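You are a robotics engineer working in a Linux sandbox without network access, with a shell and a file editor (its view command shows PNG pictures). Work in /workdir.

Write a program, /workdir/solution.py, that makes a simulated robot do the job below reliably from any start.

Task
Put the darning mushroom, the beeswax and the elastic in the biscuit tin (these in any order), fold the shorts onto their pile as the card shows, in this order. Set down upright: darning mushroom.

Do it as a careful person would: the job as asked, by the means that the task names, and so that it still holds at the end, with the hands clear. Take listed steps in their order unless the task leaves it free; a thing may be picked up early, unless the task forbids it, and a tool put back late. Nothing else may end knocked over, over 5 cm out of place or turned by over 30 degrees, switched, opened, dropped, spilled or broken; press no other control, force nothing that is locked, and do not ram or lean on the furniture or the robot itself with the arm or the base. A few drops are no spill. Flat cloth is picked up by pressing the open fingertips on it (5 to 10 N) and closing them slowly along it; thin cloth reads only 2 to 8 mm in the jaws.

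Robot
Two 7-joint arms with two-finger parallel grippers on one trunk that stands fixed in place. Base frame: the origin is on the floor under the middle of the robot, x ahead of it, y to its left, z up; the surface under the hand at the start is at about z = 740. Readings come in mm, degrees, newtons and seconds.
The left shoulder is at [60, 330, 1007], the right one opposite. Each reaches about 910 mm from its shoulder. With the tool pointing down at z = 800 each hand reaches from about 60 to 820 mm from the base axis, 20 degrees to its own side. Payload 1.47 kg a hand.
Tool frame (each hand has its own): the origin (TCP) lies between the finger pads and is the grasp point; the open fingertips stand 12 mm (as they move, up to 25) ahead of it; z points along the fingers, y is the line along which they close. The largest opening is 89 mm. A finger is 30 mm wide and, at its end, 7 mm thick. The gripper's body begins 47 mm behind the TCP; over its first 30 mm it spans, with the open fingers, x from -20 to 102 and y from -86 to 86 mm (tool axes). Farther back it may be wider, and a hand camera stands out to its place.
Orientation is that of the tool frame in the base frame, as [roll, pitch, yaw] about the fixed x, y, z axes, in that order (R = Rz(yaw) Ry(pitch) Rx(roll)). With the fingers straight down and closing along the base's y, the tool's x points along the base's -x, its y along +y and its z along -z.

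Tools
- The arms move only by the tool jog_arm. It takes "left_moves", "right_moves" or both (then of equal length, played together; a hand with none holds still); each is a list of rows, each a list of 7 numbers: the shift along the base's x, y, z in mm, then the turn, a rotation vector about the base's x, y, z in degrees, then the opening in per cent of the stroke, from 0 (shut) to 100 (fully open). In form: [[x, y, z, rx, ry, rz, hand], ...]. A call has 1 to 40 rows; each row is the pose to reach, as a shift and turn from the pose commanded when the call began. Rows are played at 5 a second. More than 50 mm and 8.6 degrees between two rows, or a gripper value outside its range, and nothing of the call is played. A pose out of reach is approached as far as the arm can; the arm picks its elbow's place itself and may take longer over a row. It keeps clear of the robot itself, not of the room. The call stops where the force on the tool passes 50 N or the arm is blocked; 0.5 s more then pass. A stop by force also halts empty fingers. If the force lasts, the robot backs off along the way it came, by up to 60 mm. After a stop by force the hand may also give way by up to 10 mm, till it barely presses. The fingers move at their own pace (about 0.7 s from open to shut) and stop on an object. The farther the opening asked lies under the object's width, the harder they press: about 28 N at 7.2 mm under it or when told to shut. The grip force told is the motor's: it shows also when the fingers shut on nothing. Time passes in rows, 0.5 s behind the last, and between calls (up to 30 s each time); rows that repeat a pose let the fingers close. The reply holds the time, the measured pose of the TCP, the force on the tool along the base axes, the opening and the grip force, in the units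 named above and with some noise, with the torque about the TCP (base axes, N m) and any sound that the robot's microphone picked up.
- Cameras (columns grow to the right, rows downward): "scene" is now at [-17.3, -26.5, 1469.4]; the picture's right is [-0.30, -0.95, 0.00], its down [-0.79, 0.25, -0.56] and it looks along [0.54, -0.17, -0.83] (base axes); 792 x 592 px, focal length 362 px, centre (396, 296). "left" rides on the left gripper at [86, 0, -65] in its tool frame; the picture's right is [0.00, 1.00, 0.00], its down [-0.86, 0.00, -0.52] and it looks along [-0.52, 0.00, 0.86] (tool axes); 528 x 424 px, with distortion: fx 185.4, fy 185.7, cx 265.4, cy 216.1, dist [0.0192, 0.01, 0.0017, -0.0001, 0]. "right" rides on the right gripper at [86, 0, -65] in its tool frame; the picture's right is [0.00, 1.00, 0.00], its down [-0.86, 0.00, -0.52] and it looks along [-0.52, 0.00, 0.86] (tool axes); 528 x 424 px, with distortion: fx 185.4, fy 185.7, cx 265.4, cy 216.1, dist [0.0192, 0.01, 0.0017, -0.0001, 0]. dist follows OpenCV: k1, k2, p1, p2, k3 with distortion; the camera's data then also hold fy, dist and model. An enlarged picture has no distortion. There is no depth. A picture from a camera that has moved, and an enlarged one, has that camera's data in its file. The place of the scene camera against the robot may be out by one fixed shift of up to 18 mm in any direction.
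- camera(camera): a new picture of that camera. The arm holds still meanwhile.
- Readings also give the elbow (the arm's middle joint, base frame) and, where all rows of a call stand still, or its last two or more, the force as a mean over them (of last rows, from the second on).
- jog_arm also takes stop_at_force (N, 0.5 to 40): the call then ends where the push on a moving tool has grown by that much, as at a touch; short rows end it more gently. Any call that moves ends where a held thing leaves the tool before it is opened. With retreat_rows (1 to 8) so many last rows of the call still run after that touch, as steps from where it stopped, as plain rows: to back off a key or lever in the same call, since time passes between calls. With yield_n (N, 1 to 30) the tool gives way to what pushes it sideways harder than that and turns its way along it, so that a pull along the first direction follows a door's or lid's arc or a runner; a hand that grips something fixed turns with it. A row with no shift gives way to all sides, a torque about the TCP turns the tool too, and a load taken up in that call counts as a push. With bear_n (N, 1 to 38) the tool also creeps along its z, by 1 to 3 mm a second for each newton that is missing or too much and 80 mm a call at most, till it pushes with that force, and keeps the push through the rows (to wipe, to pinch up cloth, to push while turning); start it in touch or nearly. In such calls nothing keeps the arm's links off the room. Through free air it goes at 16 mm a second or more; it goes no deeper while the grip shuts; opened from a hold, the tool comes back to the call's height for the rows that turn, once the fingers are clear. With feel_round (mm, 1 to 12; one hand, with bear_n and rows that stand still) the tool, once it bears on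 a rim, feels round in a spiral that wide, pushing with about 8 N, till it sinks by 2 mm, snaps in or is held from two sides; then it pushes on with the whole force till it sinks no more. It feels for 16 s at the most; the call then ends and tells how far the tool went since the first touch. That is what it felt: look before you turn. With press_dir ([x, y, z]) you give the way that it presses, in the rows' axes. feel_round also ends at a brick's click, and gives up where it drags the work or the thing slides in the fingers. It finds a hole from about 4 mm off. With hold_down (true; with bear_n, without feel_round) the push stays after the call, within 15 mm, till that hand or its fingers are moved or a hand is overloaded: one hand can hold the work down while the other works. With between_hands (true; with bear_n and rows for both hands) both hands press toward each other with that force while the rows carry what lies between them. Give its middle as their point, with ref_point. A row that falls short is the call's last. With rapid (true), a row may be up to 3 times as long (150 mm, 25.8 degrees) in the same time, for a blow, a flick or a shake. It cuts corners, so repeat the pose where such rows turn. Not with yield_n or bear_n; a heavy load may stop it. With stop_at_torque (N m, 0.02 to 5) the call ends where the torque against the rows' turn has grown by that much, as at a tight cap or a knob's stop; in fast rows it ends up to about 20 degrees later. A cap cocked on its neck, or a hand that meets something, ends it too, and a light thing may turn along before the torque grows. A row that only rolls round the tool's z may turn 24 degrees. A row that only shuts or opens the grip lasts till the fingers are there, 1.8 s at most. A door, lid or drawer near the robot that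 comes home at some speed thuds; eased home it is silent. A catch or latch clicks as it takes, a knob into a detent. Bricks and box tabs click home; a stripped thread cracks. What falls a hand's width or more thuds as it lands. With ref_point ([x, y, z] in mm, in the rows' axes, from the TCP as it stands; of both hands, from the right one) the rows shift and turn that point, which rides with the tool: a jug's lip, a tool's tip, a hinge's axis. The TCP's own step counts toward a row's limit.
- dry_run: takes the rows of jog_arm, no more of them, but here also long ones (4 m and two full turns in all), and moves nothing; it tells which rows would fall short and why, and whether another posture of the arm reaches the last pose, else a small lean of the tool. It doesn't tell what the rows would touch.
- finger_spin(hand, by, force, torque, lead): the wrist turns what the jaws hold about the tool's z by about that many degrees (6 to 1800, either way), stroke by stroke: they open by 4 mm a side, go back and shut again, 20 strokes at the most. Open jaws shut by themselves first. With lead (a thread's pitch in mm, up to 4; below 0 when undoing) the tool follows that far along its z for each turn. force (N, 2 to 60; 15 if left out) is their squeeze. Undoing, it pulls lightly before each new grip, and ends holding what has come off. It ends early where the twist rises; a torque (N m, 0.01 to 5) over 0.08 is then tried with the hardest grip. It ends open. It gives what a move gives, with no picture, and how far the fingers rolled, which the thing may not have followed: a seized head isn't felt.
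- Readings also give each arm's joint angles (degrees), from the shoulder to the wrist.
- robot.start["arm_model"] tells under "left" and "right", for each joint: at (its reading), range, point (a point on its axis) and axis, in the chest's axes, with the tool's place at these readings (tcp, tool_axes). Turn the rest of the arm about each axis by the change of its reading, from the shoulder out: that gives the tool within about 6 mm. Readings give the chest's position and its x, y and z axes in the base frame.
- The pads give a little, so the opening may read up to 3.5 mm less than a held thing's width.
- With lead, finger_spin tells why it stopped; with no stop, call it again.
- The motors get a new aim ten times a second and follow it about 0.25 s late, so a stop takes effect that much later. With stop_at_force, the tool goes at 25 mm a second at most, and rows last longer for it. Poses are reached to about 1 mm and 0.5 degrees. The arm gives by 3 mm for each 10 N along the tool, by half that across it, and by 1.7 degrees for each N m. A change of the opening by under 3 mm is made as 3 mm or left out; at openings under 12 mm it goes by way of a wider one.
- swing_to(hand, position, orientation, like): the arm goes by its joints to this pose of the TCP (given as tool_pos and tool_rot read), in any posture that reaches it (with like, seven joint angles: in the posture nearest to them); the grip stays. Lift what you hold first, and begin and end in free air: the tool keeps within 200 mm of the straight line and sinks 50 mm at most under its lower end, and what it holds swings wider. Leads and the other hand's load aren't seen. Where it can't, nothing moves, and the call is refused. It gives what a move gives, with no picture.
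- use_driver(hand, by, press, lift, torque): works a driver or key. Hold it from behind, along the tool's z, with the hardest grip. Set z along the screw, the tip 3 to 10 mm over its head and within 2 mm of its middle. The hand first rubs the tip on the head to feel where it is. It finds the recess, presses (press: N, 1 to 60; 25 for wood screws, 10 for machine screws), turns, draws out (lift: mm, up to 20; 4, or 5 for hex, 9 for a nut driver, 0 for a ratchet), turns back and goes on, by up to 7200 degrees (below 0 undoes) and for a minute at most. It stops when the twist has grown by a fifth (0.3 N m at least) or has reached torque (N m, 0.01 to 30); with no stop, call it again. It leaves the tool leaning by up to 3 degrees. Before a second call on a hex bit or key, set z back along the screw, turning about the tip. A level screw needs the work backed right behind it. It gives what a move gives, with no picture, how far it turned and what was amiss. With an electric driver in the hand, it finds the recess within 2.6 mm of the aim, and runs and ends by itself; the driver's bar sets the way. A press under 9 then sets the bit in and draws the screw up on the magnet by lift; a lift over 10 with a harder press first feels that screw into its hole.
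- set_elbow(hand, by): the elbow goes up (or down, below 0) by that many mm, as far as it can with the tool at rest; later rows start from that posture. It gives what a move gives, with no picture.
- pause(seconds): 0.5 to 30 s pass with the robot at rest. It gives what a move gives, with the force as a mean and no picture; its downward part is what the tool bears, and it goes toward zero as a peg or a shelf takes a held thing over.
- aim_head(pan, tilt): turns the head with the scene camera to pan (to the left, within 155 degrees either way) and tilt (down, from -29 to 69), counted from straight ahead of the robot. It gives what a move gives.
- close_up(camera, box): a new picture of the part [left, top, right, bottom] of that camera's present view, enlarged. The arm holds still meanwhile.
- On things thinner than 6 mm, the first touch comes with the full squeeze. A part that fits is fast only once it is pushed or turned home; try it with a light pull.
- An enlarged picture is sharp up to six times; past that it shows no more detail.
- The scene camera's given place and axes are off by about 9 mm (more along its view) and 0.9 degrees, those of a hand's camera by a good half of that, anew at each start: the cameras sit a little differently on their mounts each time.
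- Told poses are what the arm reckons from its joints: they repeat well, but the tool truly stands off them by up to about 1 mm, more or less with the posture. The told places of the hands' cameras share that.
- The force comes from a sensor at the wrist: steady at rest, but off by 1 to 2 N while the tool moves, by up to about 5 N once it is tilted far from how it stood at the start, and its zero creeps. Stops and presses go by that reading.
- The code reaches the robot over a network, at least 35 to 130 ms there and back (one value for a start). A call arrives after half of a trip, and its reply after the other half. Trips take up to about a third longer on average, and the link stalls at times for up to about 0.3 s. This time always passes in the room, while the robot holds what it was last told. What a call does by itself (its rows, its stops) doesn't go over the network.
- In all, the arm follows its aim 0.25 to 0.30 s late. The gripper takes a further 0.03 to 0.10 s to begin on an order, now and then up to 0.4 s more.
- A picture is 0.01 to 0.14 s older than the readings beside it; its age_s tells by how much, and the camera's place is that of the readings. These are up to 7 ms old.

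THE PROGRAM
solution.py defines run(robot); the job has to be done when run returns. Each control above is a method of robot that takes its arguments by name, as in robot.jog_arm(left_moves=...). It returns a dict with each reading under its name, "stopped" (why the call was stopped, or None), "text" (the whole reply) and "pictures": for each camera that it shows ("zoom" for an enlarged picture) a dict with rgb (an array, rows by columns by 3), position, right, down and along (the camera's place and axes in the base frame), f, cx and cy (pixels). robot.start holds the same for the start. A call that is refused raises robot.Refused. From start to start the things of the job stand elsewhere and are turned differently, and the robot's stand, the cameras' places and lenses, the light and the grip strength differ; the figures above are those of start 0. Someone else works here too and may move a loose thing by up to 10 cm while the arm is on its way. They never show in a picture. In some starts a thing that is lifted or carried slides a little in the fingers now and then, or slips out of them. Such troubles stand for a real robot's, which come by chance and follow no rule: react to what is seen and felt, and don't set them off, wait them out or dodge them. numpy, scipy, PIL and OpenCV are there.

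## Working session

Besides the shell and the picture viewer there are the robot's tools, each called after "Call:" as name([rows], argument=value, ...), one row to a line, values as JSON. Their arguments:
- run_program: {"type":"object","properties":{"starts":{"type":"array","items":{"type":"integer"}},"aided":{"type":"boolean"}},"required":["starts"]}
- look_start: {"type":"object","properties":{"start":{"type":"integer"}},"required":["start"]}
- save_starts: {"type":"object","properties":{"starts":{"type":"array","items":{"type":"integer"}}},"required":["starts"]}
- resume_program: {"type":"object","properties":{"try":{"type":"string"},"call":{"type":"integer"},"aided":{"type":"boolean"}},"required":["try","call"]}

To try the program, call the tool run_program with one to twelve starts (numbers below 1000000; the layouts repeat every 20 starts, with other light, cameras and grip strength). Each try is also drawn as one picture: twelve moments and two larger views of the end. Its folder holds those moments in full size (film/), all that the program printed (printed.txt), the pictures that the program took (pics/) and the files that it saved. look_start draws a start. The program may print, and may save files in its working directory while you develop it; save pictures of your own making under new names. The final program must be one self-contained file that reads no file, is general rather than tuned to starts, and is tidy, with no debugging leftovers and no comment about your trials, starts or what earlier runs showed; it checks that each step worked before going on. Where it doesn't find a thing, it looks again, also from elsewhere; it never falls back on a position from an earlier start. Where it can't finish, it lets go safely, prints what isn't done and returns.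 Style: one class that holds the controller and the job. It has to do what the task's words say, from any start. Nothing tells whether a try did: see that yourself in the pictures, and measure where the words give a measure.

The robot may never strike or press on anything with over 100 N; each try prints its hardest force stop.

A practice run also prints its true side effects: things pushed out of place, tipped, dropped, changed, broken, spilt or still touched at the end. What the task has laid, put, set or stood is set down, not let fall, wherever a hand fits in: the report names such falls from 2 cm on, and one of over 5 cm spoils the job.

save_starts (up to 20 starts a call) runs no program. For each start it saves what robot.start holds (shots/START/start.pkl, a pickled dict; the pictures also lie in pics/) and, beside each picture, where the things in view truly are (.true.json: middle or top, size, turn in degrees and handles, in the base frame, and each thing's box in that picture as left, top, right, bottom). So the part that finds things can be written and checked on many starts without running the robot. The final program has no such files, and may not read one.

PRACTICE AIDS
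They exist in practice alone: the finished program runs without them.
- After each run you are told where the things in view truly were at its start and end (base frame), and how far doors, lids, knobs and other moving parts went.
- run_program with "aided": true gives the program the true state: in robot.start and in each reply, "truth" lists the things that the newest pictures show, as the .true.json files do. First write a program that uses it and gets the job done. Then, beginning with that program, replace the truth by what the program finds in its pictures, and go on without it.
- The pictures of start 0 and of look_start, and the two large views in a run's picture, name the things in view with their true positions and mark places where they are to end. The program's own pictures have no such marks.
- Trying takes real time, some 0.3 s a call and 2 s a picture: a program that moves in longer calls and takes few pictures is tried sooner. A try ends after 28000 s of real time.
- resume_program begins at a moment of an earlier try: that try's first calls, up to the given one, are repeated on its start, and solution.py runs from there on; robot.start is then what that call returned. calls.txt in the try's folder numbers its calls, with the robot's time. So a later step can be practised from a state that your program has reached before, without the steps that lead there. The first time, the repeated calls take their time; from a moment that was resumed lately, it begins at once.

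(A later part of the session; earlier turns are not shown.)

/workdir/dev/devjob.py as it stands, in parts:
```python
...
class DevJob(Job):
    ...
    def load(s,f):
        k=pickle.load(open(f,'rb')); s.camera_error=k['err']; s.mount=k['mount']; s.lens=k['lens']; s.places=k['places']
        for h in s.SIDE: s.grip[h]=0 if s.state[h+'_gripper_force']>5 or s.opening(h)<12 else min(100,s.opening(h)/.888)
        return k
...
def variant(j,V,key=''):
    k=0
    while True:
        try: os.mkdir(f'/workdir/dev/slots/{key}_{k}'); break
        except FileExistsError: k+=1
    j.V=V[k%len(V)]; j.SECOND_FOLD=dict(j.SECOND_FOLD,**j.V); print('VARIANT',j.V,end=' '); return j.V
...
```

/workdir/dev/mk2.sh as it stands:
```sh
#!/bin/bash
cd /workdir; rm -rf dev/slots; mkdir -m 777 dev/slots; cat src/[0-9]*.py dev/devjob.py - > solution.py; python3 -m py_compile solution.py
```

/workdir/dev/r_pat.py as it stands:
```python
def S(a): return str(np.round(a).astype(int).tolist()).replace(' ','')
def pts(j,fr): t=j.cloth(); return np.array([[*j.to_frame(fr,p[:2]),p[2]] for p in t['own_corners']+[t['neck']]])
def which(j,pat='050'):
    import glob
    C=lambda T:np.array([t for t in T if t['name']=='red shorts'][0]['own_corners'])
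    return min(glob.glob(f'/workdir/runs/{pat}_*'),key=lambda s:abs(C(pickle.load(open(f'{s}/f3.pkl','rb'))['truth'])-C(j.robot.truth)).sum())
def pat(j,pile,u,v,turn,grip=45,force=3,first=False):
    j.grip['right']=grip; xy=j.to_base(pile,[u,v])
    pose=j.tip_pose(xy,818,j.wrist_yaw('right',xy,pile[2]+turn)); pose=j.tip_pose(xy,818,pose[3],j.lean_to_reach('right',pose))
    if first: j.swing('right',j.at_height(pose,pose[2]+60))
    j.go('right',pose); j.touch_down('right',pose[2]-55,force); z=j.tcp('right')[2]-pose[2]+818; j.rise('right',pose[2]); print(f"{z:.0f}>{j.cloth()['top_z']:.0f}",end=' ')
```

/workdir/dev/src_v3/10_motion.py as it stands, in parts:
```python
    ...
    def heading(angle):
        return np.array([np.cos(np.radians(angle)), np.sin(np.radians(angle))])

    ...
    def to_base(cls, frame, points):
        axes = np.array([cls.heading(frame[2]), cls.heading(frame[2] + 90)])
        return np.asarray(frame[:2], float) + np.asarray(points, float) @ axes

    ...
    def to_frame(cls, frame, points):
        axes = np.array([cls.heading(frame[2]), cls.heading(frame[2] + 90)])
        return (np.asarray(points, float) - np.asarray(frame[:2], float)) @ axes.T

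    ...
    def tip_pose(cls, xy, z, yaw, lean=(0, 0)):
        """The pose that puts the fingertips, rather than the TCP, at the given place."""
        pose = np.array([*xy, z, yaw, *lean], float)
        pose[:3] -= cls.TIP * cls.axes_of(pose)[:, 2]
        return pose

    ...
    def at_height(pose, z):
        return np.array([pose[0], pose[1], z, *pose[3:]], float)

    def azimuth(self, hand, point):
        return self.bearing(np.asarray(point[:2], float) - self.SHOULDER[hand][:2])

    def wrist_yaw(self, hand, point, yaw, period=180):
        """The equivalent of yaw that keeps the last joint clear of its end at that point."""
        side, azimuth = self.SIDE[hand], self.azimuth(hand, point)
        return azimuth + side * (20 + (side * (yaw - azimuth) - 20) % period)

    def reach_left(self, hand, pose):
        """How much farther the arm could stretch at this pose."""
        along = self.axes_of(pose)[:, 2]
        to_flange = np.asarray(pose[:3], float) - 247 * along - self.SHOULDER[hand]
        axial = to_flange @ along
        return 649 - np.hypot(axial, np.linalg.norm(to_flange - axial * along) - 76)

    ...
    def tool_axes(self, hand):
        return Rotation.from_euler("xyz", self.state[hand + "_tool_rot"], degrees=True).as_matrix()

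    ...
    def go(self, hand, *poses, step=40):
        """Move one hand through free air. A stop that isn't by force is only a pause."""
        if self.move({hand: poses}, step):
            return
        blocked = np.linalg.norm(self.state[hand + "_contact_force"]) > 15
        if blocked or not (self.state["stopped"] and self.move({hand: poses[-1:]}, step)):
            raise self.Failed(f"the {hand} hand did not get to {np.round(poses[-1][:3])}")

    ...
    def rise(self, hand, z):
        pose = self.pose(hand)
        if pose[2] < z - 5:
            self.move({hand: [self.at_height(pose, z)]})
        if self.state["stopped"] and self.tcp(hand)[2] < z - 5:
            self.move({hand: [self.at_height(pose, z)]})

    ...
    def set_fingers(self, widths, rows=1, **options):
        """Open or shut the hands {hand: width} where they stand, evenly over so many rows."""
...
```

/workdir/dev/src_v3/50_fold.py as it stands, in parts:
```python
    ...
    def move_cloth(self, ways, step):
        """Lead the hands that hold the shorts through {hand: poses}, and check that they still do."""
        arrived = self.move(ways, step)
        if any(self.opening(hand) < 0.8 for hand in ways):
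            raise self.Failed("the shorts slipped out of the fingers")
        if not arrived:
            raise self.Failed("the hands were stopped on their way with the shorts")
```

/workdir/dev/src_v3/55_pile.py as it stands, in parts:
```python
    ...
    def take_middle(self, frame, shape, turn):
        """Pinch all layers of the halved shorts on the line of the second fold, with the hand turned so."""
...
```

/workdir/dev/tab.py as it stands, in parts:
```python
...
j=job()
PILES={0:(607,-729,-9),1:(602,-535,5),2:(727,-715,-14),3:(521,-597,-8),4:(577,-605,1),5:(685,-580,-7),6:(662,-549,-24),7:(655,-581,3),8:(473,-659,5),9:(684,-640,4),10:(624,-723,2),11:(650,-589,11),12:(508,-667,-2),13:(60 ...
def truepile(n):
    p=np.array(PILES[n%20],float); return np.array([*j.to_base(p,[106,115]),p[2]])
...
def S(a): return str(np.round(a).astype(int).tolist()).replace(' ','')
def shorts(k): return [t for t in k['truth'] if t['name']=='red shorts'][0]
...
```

```bash
cd /workdir && cat > dev/lay.py <<'EOF'
exec(open('/workdir/dev/tab.py').read().split("if __name__")[0])
E={412:[[545,-762,772],[558,-772,781],[613,-697,773],[605,-697,787],[617,-553,780]],
413:[[594,-632,772],[617,-643,776],[692,-596,773],[685,-593,796],[753,-472,784]],
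414:[[569,-736,772],[598,-738,776],[652,-670,773],[644,-669,793],[662,-531,784]],
415:[[621,-581,772],[659,-604,775],[678,-515,774],[665,-509,801],[619,-384,782]],
416:[[666,-670,772],[724,-717,774],[750,-625,774],[739,-619,798],[703,-487,781]],
417:[[572,-712,772],[587,-709,778],[595,-615,773],[592,-623,785],[530,-493,784]],
418:[[624,-748,772],[653,-772,778],[691,-688,774],[683,-678,795],[665,-545,779]],
419:[[688,-610,772],[703,-607,776],[722,-518,774],[713,-521,796],[670,-392,785]],
420:[[629,-799,772],[647,-841,772],[705,-775,774],[698,-758,802],[725,-629,778]],
421:[[643,-625,772],[664,-631,780],[709,-556,774],[696,-552,798],[701,-414,783]],
422:[[726,-746,772],[754,-763,772],[820,-765,774],[811,-764,799],[858,-637,788]],
423:[[559,-693,772],[578,-701,776],[615,-633,775],[611,-633,789],[638,-497,782]]}
for n in range(20):
    pile=truepile(n); hang=165; end_v=-91
    turn=j.wrist_yaw('right',j.to_base(pile,[0,-100]),pile[2]-90)-pile[2]
    def held(u,aside,height,lean):
        xy=j.to_base(pile,[u,end_v-aside])
        for forward in range(int(lean),50,2):
            pose=j.tip_pose(xy,768+height,pile[2]+turn,forward*j.heading(pile[2]))
            if j.reach_left('right',pose)>=15: break
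        return pose
    for over in range(60,-1,-5):
        lean=np.hypot(*held(over,45,hang+45,0)[4:])
        if lean<42: break
    aside=20+over*(0.2+lean/150)
    e=[k for k in E if k%20==n]
    print(n,PILES[n],'az-yaw',round(j.azimuth('right',j.to_base(pile,[60,-130]))-pile[2]),'over',over,'lean',round(lean),'aside',round(aside),'lean@60:',[round(np.hypot(*held(60,a,hang+45,0)[4:])) for a in (30,45,60,75,90)],[S([[*j.to_frame(pile,p[:2]),p[2]] for p in E[k]]) for k in e])
EOF
python3 dev/lay.py; cat dev/hang.py; for d in runs/074_*; do echo -n "$(basename $d) "; cut -c1-300 $d/printed.txt | head -3 | tr '\n' ' '; echo; done
```

```text
0 (607, -729, -9) az-yaw -23 over 60 lean 40 aside 48 lean@60: [38, 40, 42, 46, 48] ['[[-73,-181,772],[-49,-219,772],[-2,-145,774],[-12,-129,802],[-5,2,778]]']
1 (602, -535, 5) az-yaw -21 over 60 lean 18 aside 39 lean@60: [16, 18, 18, 20, 22] ['[[-73,-208,772],[-53,-216,780],[-1,-145,774],[-14,-140,798],[3,-3,783]]']
2 (727, -715, -14) az-yaw -14 over 0 lean 48 aside 20 lean@60: [48, 48, 48, 48, 48] ['[[-99,-145,772],[-68,-155,772],[-4,-141,774],[-13,-142,799],[2,-8,788]]']
3 (521, -597, -8) az-yaw -18 over 60 lean 8 aside 35 lean@60: [6, 8, 8, 10, 12] ['[[-55,-205,772],[-35,-210,776],[-8,-138,775],[-12,-138,789],[-4,0,782]]']
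4 (577, -605, 1) az-yaw -24 over 60 lean 18 aside 39 lean@60: [16, 18, 20, 22, 24] []
5 (685, -580, -7) az-yaw -13 over 60 lean 38 aside 47 lean@60: [38, 38, 40, 42, 42] []
6 (662, -549, -24) az-yaw 2 over 60 lean 30 aside 44 lean@60: [30, 30, 30, 30, 30] []
7 (655, -581, 3) az-yaw -22 over 60 lean 32 aside 45 lean@60: [30, 32, 34, 36, 38] []
8 (473, -659, 5) az-yaw -35 over 60 lean 2 aside 33 lean@60: [0, 2, 4, 8, 10] []
9 (684, -640, 4) az-yaw -26 over 45 lean 42 aside 42 lean@60: [44, 48, 48, 48, 48] []
10 (624, -723, 2) az-yaw -31 over 45 lean 40 aside 41 lean@60: [42, 44, 48, 48, 48] []
11 (650, -589, 11) az-yaw -29 over 60 lean 32 aside 45 lean@60: [30, 32, 34, 36, 40] []
12 (508, -667, -2) az-yaw -28 over 60 lean 12 aside 37 lean@60: [10, 12, 14, 16, 18] ['[[-66,-209,772],[-52,-218,781],[0,-141,773],[-8,-142,787],[-1,3,780]]']
13 (606, -533, -24) az-yaw 2 over 60 lean 18 aside 39 lean@60: [18, 18, 18, 18, 18] ['[[-77,-210,772],[-51,-211,776],[-2,-138,773],[-9,-138,796],[3,1,784]]']
14 (548, -638, -2) az-yaw -25 over 60 lean 16 aside 38 lean@60: [14, 16, 18, 20, 22] ['[[-82,-212,772],[-53,-213,776],[-1,-143,773],[-9,-143,793],[4,-4,784]]']
15 (567, -531, 22) az-yaw -35 over 60 lean 6 aside 34 lean@60: [4, 6, 8, 12, 14] ['[[-75,-182,772],[-48,-217,775],[3,-142,774],[-7,-131,801],[-3,2,782]]']
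16 (640, -630, 18) az-yaw -38 over 60 lean 34 aside 46 lean@60: [30, 34, 38, 40, 46] ['[[-94,-161,772],[-53,-224,774],[0,-144,774],[-8,-135,798],[-2,2,781]]']
17 (491, -645, 29) az-yaw -52 over 60 lean 0 aside 32 lean@60: [0, 0, 0, 2, 6] ['[[-68,-213,772],[-53,-218,778],[0,-139,773],[-7,-145,785],[2,-1,784]]']
18 (581, -676, 10) az-yaw -36 over 60 lean 26 aside 42 lean@60: [24, 26, 30, 32, 36] ['[[-76,-193,772],[-52,-222,778],[0,-146,774],[-6,-135,795],[-1,-1,779]]']
19 (614, -535, 25) az-yaw -37 over 60 lean 18 aside 39 lean@60: [14, 18, 20, 22, 26] ['[[-71,-214,772],[-56,-218,776],[-1,-145,774],[-10,-144,796],[5,-9,785]]']
exec(open('/workdir/dev/tab.py').read().split("if __name__")[0])
R=[]
for r in sys.argv[1].split(','):
  for d in sorted(glob.glob(f'/workdir/runs/{r}_*')):
    if not os.path.exists(d+'/f3.pkl'): continue
    n=int(d.split('start')[1]); k3=pickle.load(open(d+'/f3.pkl','rb')); pile=k3['pile']; tp=truepile(n)
    lines=open(d+'/log.txt').read().split('\n')
    idx=[i for i,l in enumerate(lines) if ' cloth ' in l]
    L=[eval(lines[i].split(' ',2)[2]) for i in idx]
    def held(u,aside,height,lean):
        xy=j.to_base(pile,[u,-91-aside])
        for forward in range(int(lean),50,2):
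            pose=j.tip_pose(xy,768+height,pile[2]-90,forward*j.heading(pile[2]))
            if j.reach_left('right',pose)>=15: break
        return pose
    for over in range(60,-1,-5):
        lean=np.hypot(*held(over,45,211,0)[4:])
        if lean<42: break
    aside=32+lean*over/90
    R.append((lean,n,over,S(pts(L[-2],pile)-[over,-91-aside,768+211]),S(pts(L[-1],pile)[[0,1,4],:2]),shorts(k3)['top_z']))
for r in sorted(R): print(round(r[0]),*r[1:])
074_start205 32 PINCH MISS; 49 PINCH MISS; 66 PINCH MISS; Traceback (most recent call last):   File "<frozen runpy>", line 203, in _run_module_as_main   File "<frozen runpy>", line 88, in _run_code 
074_start207 VARIANT {'aside': 60, 'l0': 35, 'l1': 75, 'a0': 10, 'a1': 70} over 60 lean 34 hang [[-51,-20,-155],[-31,-44,-166],[45,75,-176]] P10.9 ext [-219. -218.] [5. 3.] top 811.0 [[-82,-173,772],[-55,-219,777],[-3,-150,775],[-15,-132,802],[4,-12,786]] 
074_start209 VARIANT {'aside': 60, 'l0': 35, 'l1': 75, 'a0': 10, 'a1': 70} over 25 lean 40 hang [[-45,-58,-152],[-17,-88,-159],[60,75,-172]] P7.6 ext [-228. -229.] [12.  2.] top 810.0 [[-84,-213,772],[-78,-234,773],[-22,-169,774],[-25,-166,797],[9,-38,788]] 
074_start211 VARIANT {'aside': 60, 'yaw0': 35, 'y0': 15, 'y1': 60, 'a1': 70} over 60 lean 34 hang [[-30,-62,-144],[6,-66,-153],[26,51,-194]] P10.9 ext [-218. -218.] [ 2. -2.] top 812.0 [[-85,-200,772],[-49,-209,776],[-9,-155,776],[-14,-132,805],[2,-11,780]] 
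074_start225 32 PINCH MISS; 49 PINCH MISS; VARIANT {'aside': 90, 'a0': 10, 'a1': 55} over 60 lean 42 hang [[-48,-32,-157],[-24,-53,-165],[47,70,-178]] P8.1 ext [-216. -219.] [ 1. -2.] top 812.0 [[-78,-204,772],[-56,-221,777],[-4,-149,775],[-11,-130,800],[0,-5,782]] 
074_start227 VARIANT {'aside': 90, 'a0': 10, 'a1': 55} over 60 lean 38 hang [[-45,-26,-159],[-19,-47,-167],[47,75,-176]] P8.5 ext [-219. -218.] [ 2. -1.] top 810.0 [[-71,-208,772],[-53,-216,782],[-4,-149,775],[-15,-129,801],[0,-7,784]] 
074_start229 VARIANT {'aside': 90, 'a0': 10, 'a1': 55} over 10 lean 42 hang [[-42,-35,-157],[-11,-56,-164],[44,67,-180]] P10.9 ext [-228. -218.] [12. -3.] top 819.0 [[-135,-204,772],[-83,-224,778],[-27,-180,776],[-32,-161,803],[13,-48,785]] Traceback (most recent call last): 
074_start231 VARIANT {'aside': 60, 'l0': 35, 'l1': 75, 'a0': 10, 'a1': 70} over 60 lean 34 hang [[-62,-49,-157],[-37,-61,-167],[46,82,-171]] P10.8 ext [-220. -226.] [ 1. -3.] top 812.0 [[-85,-219,772],[-51,-216,775],[-4,-151,776],[-13,-138,801],[1,-9,784]] 
074_start245 32 PINCH MISS; 49 PINCH MISS; VARIANT {'aside': 60, 'l0': 35, 'l1': 75, 'a0': 10, 'a1': 70} over 60 lean 40 hang [[-55,-39,-155],[-32,-50,-167],[43,72,-181]] P10.8 ext [-218. -217.] [ 8. -1.] top 812.0 [[-87,-185,772],[-53,-220,770],[-3,-153,776],[-16,-140,802],[7,-15,786]] 
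074_start247 VARIANT {'aside': 60, 'yaw0': 35, 'y0': 15, 'y1': 60, 'a1': 70} over 60 lean 34 hang [[-38,-51,-147],[-1,-59,-154],[32,49,-192]] P8.2 ext [-218. -218.] [ 4. -4.] top 816.0 [[-86,-187,772],[-57,-208,772],[-12,-165,775],[-15,-138,803],[4,-20,779]] 
074_start249 VARIANT {'aside': 60, 'yaw0': 35, 'y0': 15, 'y1': 60, 'a1': 70} over 25 lean 40 hang [[19,-91,-130],[31,-72,-146],[45,50,-187]] P8.1 ext [-227. -235.] [ 7. -2.] top 818.0 [[-106,-231,771],[-97,-236,790],[-10,-164,776],[-20,-149,801],[7,-26,787]] Traceback (most recent call last): 
074_start251 VARIANT {'aside': 90, 'a0': 10, 'a1': 55} over 60 lean 40 hang [[-36,-33,-157],[-5,-55,-165],[47,72,-178]] P10.8 ext [-217. -218.] [ 4. -2.] top 813.0 [[-90,-198,772],[-53,-217,771],[-4,-150,775],[-14,-135,802],[4,-9,785]] 
```

```bash
cd /workdir && cat > dev/r_w.py <<'EOF'
def fold_onto_pile(j,frame,shape,pile):
    c=j.to_base(pile,[-106,-115]); key=min(PILES,key=lambda n:np.linalg.norm(c-PILES[n][:2])+2*abs(pile[2]-PILES[n][2]))
    V=dict(hang=165,eu=-184,ev=-91,last=22,over=60,aside=20,a0=0,a1=90,l0=0,l1=60,lean1=42,side0=0,s0=15,s1=50,up=45,yaw0=0,lim=42,y0=15,y1=60,dip=0,margin=15,top=50,force=None); V.update(variant(j,VARIANTS,str(key)))
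    turn=j.wrist_yaw('right',j.to_base(pile,[0,-100]),pile[2]-90)-pile[2]; hang=V['hang']
    def held(u,aside,height,lean,side=0,yaw=0):
        xy=j.to_base(pile,[u,V['ev']-aside])
        for forward in range(int(lean),V['top'],2):
            pose=j.tip_pose(xy,768+height,pile[2]+turn+yaw,forward*j.heading(pile[2]+V.get('ly',0)*yaw)+side*j.heading(pile[2]-90))
            if j.reach_left('right',pose)>=V['margin']: break
        return pose
    fw=lambda p:p[4:]@j.heading(pile[2])
    end=V['eu']; aside=V['aside']; s0=V['side0']
    pinch=j.take_middle(frame,shape,turn)
    j.move_cloth({'right':[j.at_height(pinch,768+hang+60)]},20)
    over=V['force'] if V['force'] is not None else next((u for u in range(V['over'],0,-5) if fw(held(u,aside,hang+V['up'],0,s0))<V['lim']),0)
    span=min(over-end,hang+20)
    j.move_cloth({'right':[held(over,aside,hang+V['up'],0,s0,V['yaw0'])]},25); j.state=j.robot.pause(seconds=2)
    print('over',over,'lean',round(fw(j.pose('right'))),'hang',S(pts(j,pile)[[0,1,4]]-[over,V['ev']-aside,768+hang+V['up']]))
    arc=[held(over-span*np.sin(np.radians(a)),np.interp(a,[V['a0'],V['a1']],[aside,0]),max(hang*np.cos(np.radians(a))-V['dip']*np.interp(a,[0,40,70],[1,1,0]),V['last']),np.interp(a,[V['l0'],V['l1']],[0,V['lean1']]),np.interp(a,[V['s0'],V['s1']],[s0,0]),np.interp(a,[V['y0'],V['y1']],[V['yaw0'],0])) for a in range(0,91,10)]
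    j.move_cloth({'right':arc+[held(end,0,V['last'],V['lean1'])]},15)
    j.set_fingers({'right':25},rows=3)
    back=j.pose('right')-np.append(45*j.tool_axes('right')[:,2],np.zeros(3)); j.go('right',back,j.at_height(back,back[2]+60),step=20); j.rise('right',900)
    j.ops=j.ops[-4:-3]
DevJob.fold_onto_pile=fold_onto_pile
EOF
head -1 dev/r_v.py > dev/piles.py
python3 - <<'EOF'
exec(open('/workdir/dev/tab.py').read().split("if __name__")[0])
pile=truepile(2); turn=-90
for over,aside,h in ((0,20,210),(0,20,165),(20,20,210),(20,20,185),(40,20,185),(60,30,185)):
    xy=j.to_base(pile,[over,-91-aside])
    print(over,aside,h,[(f,s,round(j.reach_left('right',j.tip_pose(xy,768+h,pile[2]+turn,f*j.heading(pile[2])+s*j.heading(pile[2]-90))))) for f,s in ((48,0),(48,20),(44,30),(56,0),(56,20),(64,0),(64,20),(75,20))])
EOF
(cat dev/r_pat.py dev/piles.py; echo "VARIANTS=[{'yaw0':35,'aside':20},{'yaw0':25,'aside':25},{'yaw0':45,'aside':15},{'yaw0':35,'aside':30,'a1':50}]"; cat dev/r_w.py) | dev/mk2.sh
```

```text
0 20 210 [(48, 0, 16), (48, 20, 30), (44, 30, 23), (56, 0, 36), (56, 20, 46), (64, 0, 49), (64, 20, 55), (75, 20, 56)]
0 20 165 [(48, 0, 22), (48, 20, 34), (44, 30, 27), (56, 0, 39), (56, 20, 48), (64, 0, 49), (64, 20, 54), (75, 20, 51)]
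20 20 210 [(48, 0, -3), (48, 20, 11), (44, 30, 3), (56, 0, 17), (56, 20, 27), (64, 0, 30), (64, 20, 36), (75, 20, 36)]
20 20 185 [(48, 0, 1), (48, 20, 13), (44, 30, 6), (56, 0, 19), (56, 20, 28), (64, 0, 30), (64, 20, 36), (75, 20, 34)]
40 20 185 [(48, 0, -18), (48, 20, -6), (44, 30, -14), (56, 0, -1), (56, 20, 9), (64, 0, 11), (64, 20, 16), (75, 20, 15)]
60 30 185 [(48, 0, -40), (48, 20, -28), (44, 30, -35), (56, 0, -23), (56, 20, -13), (64, 0, -11), (64, 20, -5), (75, 20, -7)]
```

Call:
run_program(starts=[2,22,42,62,82,102,122,142], aided=true)

```text
start 2: the program ran to its end; ended at 321 s after 174 calls; force stops 0; side effects: none; picture: runs/076_start2/film.png
truly, at the start (base frame, mm): darning mushroom middle [488.0, 239.0, 768.0], turned 158.0 degrees; biscuit tin top [695.0, 105.0, 744.0], turned -90.0 degrees; beeswax middle [434.0, -74.0, 750.0], turned -160.0 degrees; elastic middle [474.0, 158.0, 753.0], turned 10.0 degrees; red shorts middle [659.0, -280.0, 743.0], its own corners (two of the hem, then the upper outer ends) [[478.0, -40.0, 748.0], [478.0, -520.0, 748.0], [842.0, -428.0, 748.0], [841.0, -136.0, 752.0]], the middle of its top edge [842.0, -280.0, 742.0], 100% lying open; biscuit tin middle [695.0, 105.0, 757.0], turned -90.0 degrees
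truly, at the end (base frame, mm): darning mushroom middle [673.0, 127.0, 772.0], turned -80.0 degrees; biscuit tin top [695.0, 105.0, 744.0], turned -90.0 degrees; beeswax middle [664.0, 74.0, 754.0], turned -90.0 degrees; elastic middle [732.0, 95.0, 756.0], turned 137.0 degrees; red shorts middle [709.0, -700.0, 782.0], its own corners (two of the hem, then the upper outer ends) [[715.0, -796.0, 772.0], [724.0, -831.0, 772.0], [800.0, -786.0, 775.0], [799.0, -772.0, 796.0]], the middle of its top edge [856.0, -653.0, 780.0], 32% lying open
38 miss beeswax; !! 72 left hand out of reach, approached as far as the arm can: row 2 (row 2: the arm is stretched; short by 12.0 mm and 0.0 degrees)
VARIANT {'yaw0': 35, 'aside': 30, 'a1': 50} over 0 lean 48 hang [[-1,-98,-126],[26,-91,-142],[52,48,-189]]
P10.4 ext [-232. -224.] [10.  0.] top 799.0 [[-95,-194,772],[-78,-226,772],[-14,-165,775],[-19,-151,796],[8,-22,780]]
Not done: folding the shorts onto their pile (they stick out over the pile by 17 mm).

start 22: the program ran to its end; ended at 267 s after 151 calls; force stops 0; side effects: none; picture: runs/076_start22/film.png
truly, at the start (base frame, mm): darning mushroom middle [488.0, 239.0, 768.0], turned 158.0 degrees; biscuit tin top [695.0, 105.0, 744.0], turned -90.0 degrees; beeswax middle [434.0, -74.0, 750.0], turned -160.0 degrees; elastic middle [474.0, 158.0, 753.0], turned 10.0 degrees; red shorts middle [659.0, -280.0, 743.0], its own corners (two of the hem, then the upper outer ends) [[478.0, -40.0, 748.0], [478.0, -520.0, 748.0], [842.0, -428.0, 748.0], [841.0, -136.0, 752.0]], the middle of its top edge [842.0, -280.0, 742.0], 100% lying open; biscuit tin middle [695.0, 105.0, 757.0], turned -90.0 degrees
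truly, at the end (base frame, mm): darning mushroom middle [669.0, 128.0, 772.0], turned -79.0 degrees; biscuit tin top [695.0, 105.0, 744.0], turned -90.0 degrees; beeswax middle [663.0, 71.0, 754.0], turned -90.0 degrees; elastic middle [731.0, 91.0, 756.0], turned 143.0 degrees; red shorts middle [708.0, -693.0, 782.0], its own corners (two of the hem, then the upper outer ends) [[695.0, -776.0, 772.0], [731.0, -786.0, 772.0], [803.0, -780.0, 776.0], [811.0, -767.0, 796.0]], the middle of its top edge [860.0, -648.0, 781.0], 31% lying open
VARIANT {'yaw0': 35, 'aside': 20} over 0 lean 46 hang [[-35,-69,-142],[-17,-67,-150],[48,52,-192]]
P11.2 ext [-234. -217.] [12.  1.] top 801.0 [[-118,-183,772],[-81,-185,772],[-12,-162,776],[-7,-147,796],[12,-20,781]]
Not done: folding the shorts onto their pile (they stick out over the pile by 21 mm).

start 42: the program ran to its end; ended at 270 s after 150 calls; force stops 0; side effects: none; picture: runs/076_start42/film.png
truly, at the start (base frame, mm): darning mushroom middle [488.0, 239.0, 768.0], turned 158.0 degrees; biscuit tin top [695.0, 105.0, 744.0], turned -90.0 degrees; beeswax middle [434.0, -74.0, 750.0], turned -160.0 degrees; elastic middle [474.0, 158.0, 753.0], turned 10.0 degrees; red shorts middle [659.0, -280.0, 743.0], its own corners (two of the hem, then the upper outer ends) [[478.0, -40.0, 748.0], [478.0, -520.0, 748.0], [842.0, -428.0, 748.0], [841.0, -136.0, 752.0]], the middle of its top edge [842.0, -280.0, 742.0], 100% lying open; biscuit tin middle [695.0, 105.0, 757.0], turned -90.0 degrees
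truly, at the end (base frame, mm): darning mushroom middle [720.0, 80.0, 772.0], turned 101.0 degrees; biscuit tin top [695.0, 105.0, 744.0], turned -90.0 degrees; beeswax middle [725.0, 142.0, 754.0], turned -90.0 degrees; elastic middle [648.0, 116.0, 756.0], turned 143.0 degrees; red shorts middle [714.0, -691.0, 783.0], its own corners (two of the hem, then the upper outer ends) [[693.0, -753.0, 772.0], [747.0, -767.0, 772.0], [813.0, -771.0, 775.0], [810.0, -748.0, 802.0]], the middle of its top edge [855.0, -633.0, 782.0], 28% lying open
VARIANT {'yaw0': 25, 'aside': 25} over 0 lean 48 hang [[-52,-38,-149],[-30,-40,-160],[47,54,-185]]
P10.7 ext [-223. -218.] [ 7. -3.] top 803.0 [[-127,-163,772],[-71,-164,772],[-6,-153,775],[-14,-131,802],[3,-9,782]]
Done: the things are in the tin and the shorts lie folded on their pile.

start 62: the program ran to its end; ended at 262 s after 150 calls; force stops 0; side effects: none; picture: runs/076_start62/film.png
truly, at the start (base frame, mm): darning mushroom middle [488.0, 239.0, 768.0], turned 158.0 degrees; biscuit tin top [695.0, 105.0, 744.0], turned -90.0 degrees; beeswax middle [434.0, -74.0, 750.0], turned -160.0 degrees; elastic middle [474.0, 158.0, 753.0], turned 10.0 degrees; red shorts middle [659.0, -280.0, 743.0], its own corners (two of the hem, then the upper outer ends) [[478.0, -40.0, 748.0], [478.0, -520.0, 748.0], [842.0, -428.0, 748.0], [841.0, -136.0, 752.0]], the middle of its top edge [842.0, -280.0, 742.0], 100% lying open; biscuit tin middle [695.0, 105.0, 757.0], turned -90.0 degrees
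truly, at the end (base frame, mm): darning mushroom middle [726.0, 77.0, 772.0], turned 100.0 degrees; biscuit tin top [695.0, 105.0, 744.0], turned -90.0 degrees; beeswax middle [727.0, 139.0, 754.0], turned -90.0 degrees; elastic middle [651.0, 116.0, 756.0], turned 142.0 degrees; red shorts middle [707.0, -696.0, 782.0], its own corners (two of the hem, then the upper outer ends) [[676.0, -768.0, 772.0], [718.0, -774.0, 772.0], [785.0, -792.0, 774.0], [795.0, -782.0, 798.0]], the middle of its top edge [859.0, -668.0, 781.0], 29% lying open
VARIANT {'yaw0': 25, 'aside': 25} over 0 lean 48 hang [[-55,-51,-146],[-33,-47,-153],[60,39,-187]]
P12.5 ext [-237. -215.] [15.  9.] top 802.0 [[-141,-178,772],[-98,-174,772],[-29,-176,774],[-22,-164,798],[13,-38,781]]
Not done: folding the shorts onto their pile (they stick out over the pile by 23 mm).

start 82: the program ran to its end; ended at 281 s after 151 calls; force stops 0; side effects: none; picture: runs/076_start82/film.png
truly, at the start (base frame, mm): darning mushroom middle [488.0, 239.0, 768.0], turned 158.0 degrees; biscuit tin top [695.0, 105.0, 744.0], turned -90.0 degrees; beeswax middle [434.0, -74.0, 750.0], turned -160.0 degrees; elastic middle [474.0, 158.0, 753.0], turned 10.0 degrees; red shorts middle [659.0, -280.0, 743.0], its own corners (two of the hem, then the upper outer ends) [[478.0, -40.0, 748.0], [478.0, -520.0, 748.0], [842.0, -428.0, 748.0], [841.0, -136.0, 752.0]], the middle of its top edge [842.0, -280.0, 742.0], 100% lying open; biscuit tin middle [695.0, 105.0, 757.0], turned -90.0 degrees
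truly, at the end (base frame, mm): darning mushroom middle [667.0, 131.0, 772.0], turned -80.0 degrees; biscuit tin top [695.0, 105.0, 744.0], turned -90.0 degrees; beeswax middle [663.0, 75.0, 754.0], turned -90.0 degrees; elastic middle [729.0, 91.0, 756.0], turned 142.0 degrees; red shorts middle [709.0, -696.0, 784.0], its own corners (two of the hem, then the upper outer ends) [[710.0, -746.0, 772.0], [748.0, -762.0, 772.0], [803.0, -771.0, 775.0], [782.0, -781.0, 786.0]], the middle of its top edge [843.0, -657.0, 793.0], 28% lying open
!! 49 left hand out of reach, approached as far as the arm can: row 2 (row 2: the arm is stretched; short by 12.0 mm and 0.0 degrees)
VARIANT {'yaw0': 45, 'aside': 15} over 0 lean 48 hang [[-34,-36,-147],[-4,-44,-148],[50,32,-188]]
P8.1 ext [-228. -216.] [-0.  2.] top 804.0 [[-113,-148,772],[-72,-155,772],[-17,-151,775],[-35,-166,786],[-4,-31,793]]
Done: the things are in the tin and the shorts lie folded on their pile.

start 102: the program ran to its end; ended at 259 s after 150 calls; force stops 0; side effects: none; picture: runs/076_start102/film.png
truly, at the start (base frame, mm): darning mushroom middle [488.0, 239.0, 768.0], turned 158.0 degrees; biscuit tin top [695.0, 105.0, 744.0], turned -90.0 degrees; beeswax middle [434.0, -74.0, 750.0], turned -160.0 degrees; elastic middle [474.0, 158.0, 753.0], turned 10.0 degrees; red shorts middle [659.0, -280.0, 743.0], its own corners (two of the hem, then the upper outer ends) [[478.0, -40.0, 748.0], [478.0, -520.0, 748.0], [842.0, -428.0, 748.0], [841.0, -136.0, 752.0]], the middle of its top edge [842.0, -280.0, 742.0], 100% lying open; biscuit tin middle [695.0, 105.0, 757.0], turned -90.0 degrees
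truly, at the end (base frame, mm): darning mushroom middle [723.0, 76.0, 772.0], turned 101.0 degrees; biscuit tin top [695.0, 105.0, 744.0], turned -90.0 degrees; beeswax middle [728.0, 134.0, 754.0], turned -89.0 degrees; elastic middle [656.0, 116.0, 756.0], turned -37.0 degrees; red shorts middle [713.0, -697.0, 783.0], its own corners (two of the hem, then the upper outer ends) [[717.0, -764.0, 772.0], [756.0, -787.0, 772.0], [806.0, -778.0, 774.0], [805.0, -763.0, 800.0]], the middle of its top edge [851.0, -642.0, 783.0], 28% lying open
VARIANT {'yaw0': 35, 'aside': 20} over 0 lean 48 hang [[-20,-57,-147],[16,-70,-152],[44,40,-190]]
P10.8 ext [-218. -217.] [3. 0.] top 801.0 [[-100,-165,772],[-57,-178,772],[-11,-158,774],[-15,-143,800],[0,-15,783]]
Done: the things are in the tin and the shorts lie folded on their pile.

start 122: the program ran to its end; ended at 269 s after 151 calls; force stops 0; side effects: none; picture: runs/076_start122/film.png
truly, at the start (base frame, mm): darning mushroom middle [488.0, 239.0, 768.0], turned 158.0 degrees; biscuit tin top [695.0, 105.0, 744.0], turned -90.0 degrees; beeswax middle [434.0, -74.0, 750.0], turned -160.0 degrees; elastic middle [474.0, 158.0, 753.0], turned 10.0 degrees; red shorts middle [659.0, -280.0, 743.0], its own corners (two of the hem, then the upper outer ends) [[478.0, -40.0, 748.0], [478.0, -520.0, 748.0], [842.0, -428.0, 748.0], [841.0, -136.0, 752.0]], the middle of its top edge [842.0, -280.0, 742.0], 100% lying open; biscuit tin middle [695.0, 105.0, 757.0], turned -90.0 degrees
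truly, at the end (base frame, mm): darning mushroom middle [672.0, 123.0, 772.0], turned -81.0 degrees; biscuit tin top [695.0, 105.0, 744.0], turned -90.0 degrees; beeswax middle [664.0, 71.0, 754.0], turned -90.0 degrees; elastic middle [733.0, 96.0, 756.0], turned 141.0 degrees; red shorts middle [712.0, -691.0, 783.0], its own corners (two of the hem, then the upper outer ends) [[710.0, -749.0, 772.0], [734.0, -775.0, 773.0], [801.0, -769.0, 774.0], [804.0, -765.0, 794.0]], the middle of its top edge [854.0, -640.0, 784.0], 28% lying open
VARIANT {'yaw0': 35, 'aside': 30, 'a1': 50} over 0 lean 48 hang [[-43,-38,-152],[-22,-50,-153],[50,41,-182]]
P12.9 ext [-227. -218.] [9. 9.] top 802.0 [[-112,-154,772],[-83,-174,773],[-19,-152,774],[-17,-148,794],[1,-15,784]]
Done: the things are in the tin and the shorts lie folded on their pile.

start 142: the program ran to its end; ended at 275 s after 151 calls; force stops 0; side effects: none; picture: runs/076_start142/film.png
truly, at the start (base frame, mm): darning mushroom middle [488.0, 239.0, 768.0], turned 158.0 degrees; biscuit tin top [695.0, 105.0, 744.0], turned -90.0 degrees; beeswax middle [434.0, -74.0, 750.0], turned -160.0 degrees; elastic middle [474.0, 159.0, 753.0], turned 10.0 degrees; red shorts middle [659.0, -280.0, 743.0], its own corners (two of the hem, then the upper outer ends) [[478.0, -40.0, 748.0], [478.0, -520.0, 748.0], [842.0, -428.0, 748.0], [841.0, -135.0, 752.0]], the middle of its top edge [842.0, -280.0, 742.0], 100% lying open; biscuit tin middle [695.0, 105.0, 757.0], turned -90.0 degrees
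truly, at the end (base frame, mm): darning mushroom middle [675.0, 127.0, 772.0], turned -80.0 degrees; biscuit tin top [695.0, 105.0, 744.0], turned -90.0 degrees; beeswax middle [663.0, 74.0, 754.0], turned -90.0 degrees; elastic middle [731.0, 96.0, 756.0], turned 142.0 degrees; red shorts middle [716.0, -693.0, 784.0], its own corners (two of the hem, then the upper outer ends) [[685.0, -717.0, 772.0], [741.0, -749.0, 772.0], [807.0, -774.0, 775.0], [810.0, -759.0, 794.0]], the middle of its top edge [857.0, -638.0, 780.0], 27% lying open
VARIANT {'yaw0': 45, 'aside': 15} over 0 lean 48 hang [[-40,-17,-148],[-11,-38,-154],[46,35,-190]]
P8.8 ext [-216. -217.] [8. 1.] top 805.0 [[-145,-127,772],[-83,-145,772],[-13,-153,775],[-14,-138,794],[2,-9,780]]
Done: the things are in the tin and the shorts lie folded on their pile.
```

```bash
cd /workdir && cp dev/final_073.py solution.py && python3 - <<'EOF'
exec(open('/workdir/dev/tab.py').read().split("if __name__")[0])
for d in sorted(glob.glob('/workdir/runs/072_*'))+sorted(glob.glob('/workdir/runs/076_*')):
    k=pickle.load(open(d+'/f3.pkl','rb')); t=shorts(k)
    if d.endswith('322'): print(t); print([x for x in k['truth'] if 'folded' in x['name']])
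    print(os.path.basename(d),{a:b for a,b in t.items() if a not in('name','own_corners','neck','box','middle')})
EOF
```

```text
072_start320 {'centre': [596.0, -713.0, 780.0], 'corners': [[731.0, -646.0, 780.0], [531.0, -602.0, 784.0], [486.0, -791.0, 780.0], [641.0, -833.0, 780.0]], 'top_z': 796.0, 'lies_open': 0.31}
{'name': 'red shorts', 'centre': [717.0, -699.0, 782.0], 'corners': [[858.0, -648.0, 785.0], [659.0, -593.0, 790.0], [595.0, -769.0, 789.0], [809.0, -779.0, 774.0]], 'top_z': 801.0, 'own_corners': [[733.0, -760.0, 772.0], [750.0, -791.0, 772.0], [809.0, -779.0, 774.0], [800.0, -769.0, 797.0]], 'lies_open': 0.29, 'neck': [858.0, -648.0, 785.0]}
[{'name': 'folded red shorts', 'centre': [727.0, -715.0, 763.0], 'size': [242.0, 219.0, 15.0], 'yaw': -104.0, 'tilt': 0, 'foot_top_z': [755.0, 771.0]}, {'name': 'folded red shorts', 'centre': [715.0, -708.0, 747.0], 'size': [242.0, 219.0, 15.0], 'yaw': -107.0, 'tilt': 0, 'foot_top_z': [737.0, 757.0]}]
072_start322 {'centre': [717.0, -699.0, 782.0], 'corners': [[858.0, -648.0, 785.0], [659.0, -593.0, 790.0], [595.0, -769.0, 789.0], [809.0, -779.0, 774.0]], 'top_z': 801.0, 'lies_open': 0.29}
072_start324 {'centre': [560.0, -593.0, 782.0], 'corners': [[625.0, -706.0, 778.0], [670.0, -489.0, 783.0], [481.0, -514.0, 778.0], [469.0, -698.0, 781.0]], 'top_z': 806.0, 'lies_open': 0.29}
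072_start325 {'centre': [678.0, -564.0, 781.0], 'corners': [[803.0, -477.0, 780.0], [616.0, -459.0, 778.0], [578.0, -658.0, 772.0], [727.0, -689.0, 774.0]], 'top_z': 800.0, 'lies_open': 0.32}
072_start327 {'centre': [647.0, -563.0, 781.0], 'corners': [[714.0, -678.0, 774.0], [755.0, -456.0, 780.0], [562.0, -485.0, 786.0], [560.0, -670.0, 788.0]], 'top_z': 799.0, 'lies_open': 0.31}
072_start331 {'centre': [634.0, -573.0, 781.0], 'corners': [[717.0, -681.0, 775.0], [734.0, -460.0, 776.0], [535.0, -496.0, 779.0], [565.0, -691.0, 778.0]], 'top_z': 797.0, 'lies_open': 0.31}
072_start332 {'centre': [499.0, -652.0, 780.0], 'corners': [[618.0, -554.0, 779.0], [418.0, -554.0, 778.0], [403.0, -750.0, 785.0], [553.0, -780.0, 775.0]], 'top_z': 795.0, 'lies_open': 0.32}
072_start333 {'centre': [603.0, -510.0, 781.0], 'corners': [[748.0, -466.0, 781.0], [555.0, -408.0, 784.0], [478.0, -567.0, 789.0], [607.0, -644.0, 778.0]], 'top_z': 801.0, 'lies_open': 0.31}
072_start334 {'centre': [542.0, -622.0, 781.0], 'corners': [[596.0, -741.0, 783.0], [657.0, -524.0, 781.0], [465.0, -537.0, 781.0], [454.0, -726.0, 778.0]], 'top_z': 803.0, 'lies_open': 0.3}
072_start335 {'centre': [553.0, -520.0, 780.0], 'corners': [[655.0, -608.0, 774.0], [629.0, -390.0, 775.0], [437.0, -478.0, 787.0], [492.0, -643.0, 789.0]], 'top_z': 803.0, 'lies_open': 0.32}
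072_start337 {'centre': [476.0, -634.0, 780.0], 'corners': [[591.0, -707.0, 775.0], [526.0, -490.0, 779.0], [355.0, -593.0, 781.0], [453.0, -769.0, 771.0]], 'top_z': 797.0, 'lies_open': 0.32}
072_start338 {'centre': [568.0, -663.0, 782.0], 'corners': [[652.0, -768.0, 775.0], [662.0, -543.0, 779.0], [476.0, -600.0, 785.0], [489.0, -770.0, 777.0]], 'top_z': 805.0, 'lies_open': 0.3}
076_start102 {'centre': [713.0, -697.0, 783.0], 'corners': [[851.0, -642.0, 783.0], [653.0, -593.0, 776.0], [601.0, -753.0, 771.0], [806.0, -778.0, 774.0]], 'top_z': 801.0, 'lies_open': 0.28}
076_start122 {'centre': [712.0, -691.0, 783.0], 'corners': [[854.0, -640.0, 784.0], [661.0, -578.0, 781.0], [595.0, -766.0, 795.0], [804.0, -770.0, 786.0]], 'top_z': 802.0, 'lies_open': 0.28}
076_start142 {'centre': [716.0, -693.0, 784.0], 'corners': [[857.0, -638.0, 780.0], [655.0, -594.0, 790.0], [605.0, -774.0, 794.0], [807.0, -774.0, 775.0]], 'top_z': 805.0, 'lies_open': 0.27}
076_start2 {'centre': [709.0, -700.0, 782.0], 'corners': [[856.0, -653.0, 780.0], [650.0, -591.0, 791.0], [588.0, -763.0, 781.0], [724.0, -831.0, 772.0]], 'top_z': 799.0, 'lies_open': 0.32}
076_start22 {'centre': [708.0, -693.0, 782.0], 'corners': [[860.0, -648.0, 781.0], [664.0, -581.0, 784.0], [576.0, -758.0, 776.0], [803.0, -780.0, 776.0]], 'top_z': 801.0, 'lies_open': 0.31}
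076_start42 {'centre': [714.0, -691.0, 783.0], 'corners': [[855.0, -633.0, 782.0], [667.0, -592.0, 773.0], [596.0, -768.0, 785.0], [813.0, -771.0, 775.0]], 'top_z': 803.0, 'lies_open': 0.28}
076_start62 {'centre': [707.0, -696.0, 782.0], 'corners': [[859.0, -668.0, 781.0], [674.0, -577.0, 786.0], [573.0, -751.0, 767.0], [785.0, -792.0, 774.0]], 'top_z': 802.0, 'lies_open': 0.29}
076_start82 {'centre': [709.0, -696.0, 784.0], 'corners': [[846.0, -650.0, 787.0], [657.0, -581.0, 778.0], [592.0, -769.0, 794.0], [780.0, -783.0, 777.0]], 'top_z': 804.0, 'lies_open': 0.28}
```

```bash
cd /workdir && cat > dev/r_x.py <<'EOF'
def fold_onto_pile(j,frame,shape,pile):
    c=j.to_base(pile,[-106,-115]); key=min(PILES,key=lambda n:np.linalg.norm(c-PILES[n][:2])+2*abs(pile[2]-PILES[n][2]))
    V=dict(hang=165,eu=-184,ev=-91,last=22,aside=70,a_mid=5,h0=160,h1=148,side=-15,s0=10,s1=50,lim=52,margin=15,top=60,a0=0,a1=90,b=0); V.update(variant(j,VARIANTS,str(key)))
    j.SECOND_FOLD=dict(j.SECOND_FOLD,pinch=(0.56,0.275+V['b']/364)); V['ev']-=V['b']
    turn=j.wrist_yaw('right',j.to_base(pile,[0,-100]),pile[2]-90)-pile[2]; hang=V['hang']; side=V['side']
    def held(u,aside,height,lean,side=0):
        xy=j.to_base(pile,[u,V['ev']-aside])
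        for forward in range(int(lean),V['top'],2):
            pose=j.tip_pose(xy,768+height,pile[2]+turn,forward*j.heading(pile[2])+side*j.heading(pile[2]-90))
            if j.reach_left('right',pose)>=V['margin']: break
        return pose
    fw=lambda p:p[4:]@j.heading(pile[2])
    far=lambda aside,h: next(u for u in range(60,-80,-5) if fw(held(u,aside,h,0,side))<V['lim'])
    end=V['eu']; aside=V['aside']; o0=far(aside,hang+45); o1=far(V['a_mid'],V['h1'])
    pinch=j.take_middle(frame,shape,turn)
    j.move_cloth({'right':[j.at_height(pinch,768+hang+60)]},20)
    j.move_cloth({'right':[held(o0,aside,hang+45,0,side)]},25); j.state=j.robot.pause(seconds=2)
    print('over',o0,o1,'hang',S(pts(j,pile)[[0,1,4]]-[o0,V['ev']-aside,768+hang+45]),end=' ')
    j.move_cloth({'right':[held(o0,aside,V['h0'],0,side),held(o1,V['a_mid'],V['h1'],0,side)]},15)
    print('mid',S(pts(j,pile)[[0,1,4]]))
    span=min(o1-end,hang+20)
    arc=[held(o1-span*np.sin(np.radians(a)),np.interp(a,[V['a0'],V['a1']],[V['a_mid'],0]),np.clip(hang*np.cos(np.radians(a)),V['last'],V['h1']),np.interp(a,[0,60],[0,42]),np.interp(a,[V['s0'],V['s1']],[side,0])) for a in range(10,91,10)]
    j.move_cloth({'right':arc+[held(end,0,V['last'],42)]},15)
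    j.set_fingers({'right':25},rows=3)
    back=j.pose('right')-np.append(45*j.tool_axes('right')[:,2],np.zeros(3)); j.go('right',back,j.at_height(back,back[2]+60),step=20); j.rise('right',900)
    j.ops=j.ops[-5:-4]
DevJob.fold_onto_pile=fold_onto_pile
EOF
(cat dev/r_pat.py dev/piles.py; echo "VARIANTS=[{'side':-15},{'side':-28,'aside':80,'h0':165,'h1':150},{'side':0,'h0':145,'h1':132,'a_mid':-20,'lim':49},{'side':-15,'aside':90,'h0':150,'h1':135,'a_mid':-10}]"; cat dev/r_x.py) | dev/mk2.sh
```

```text
(no output)
```

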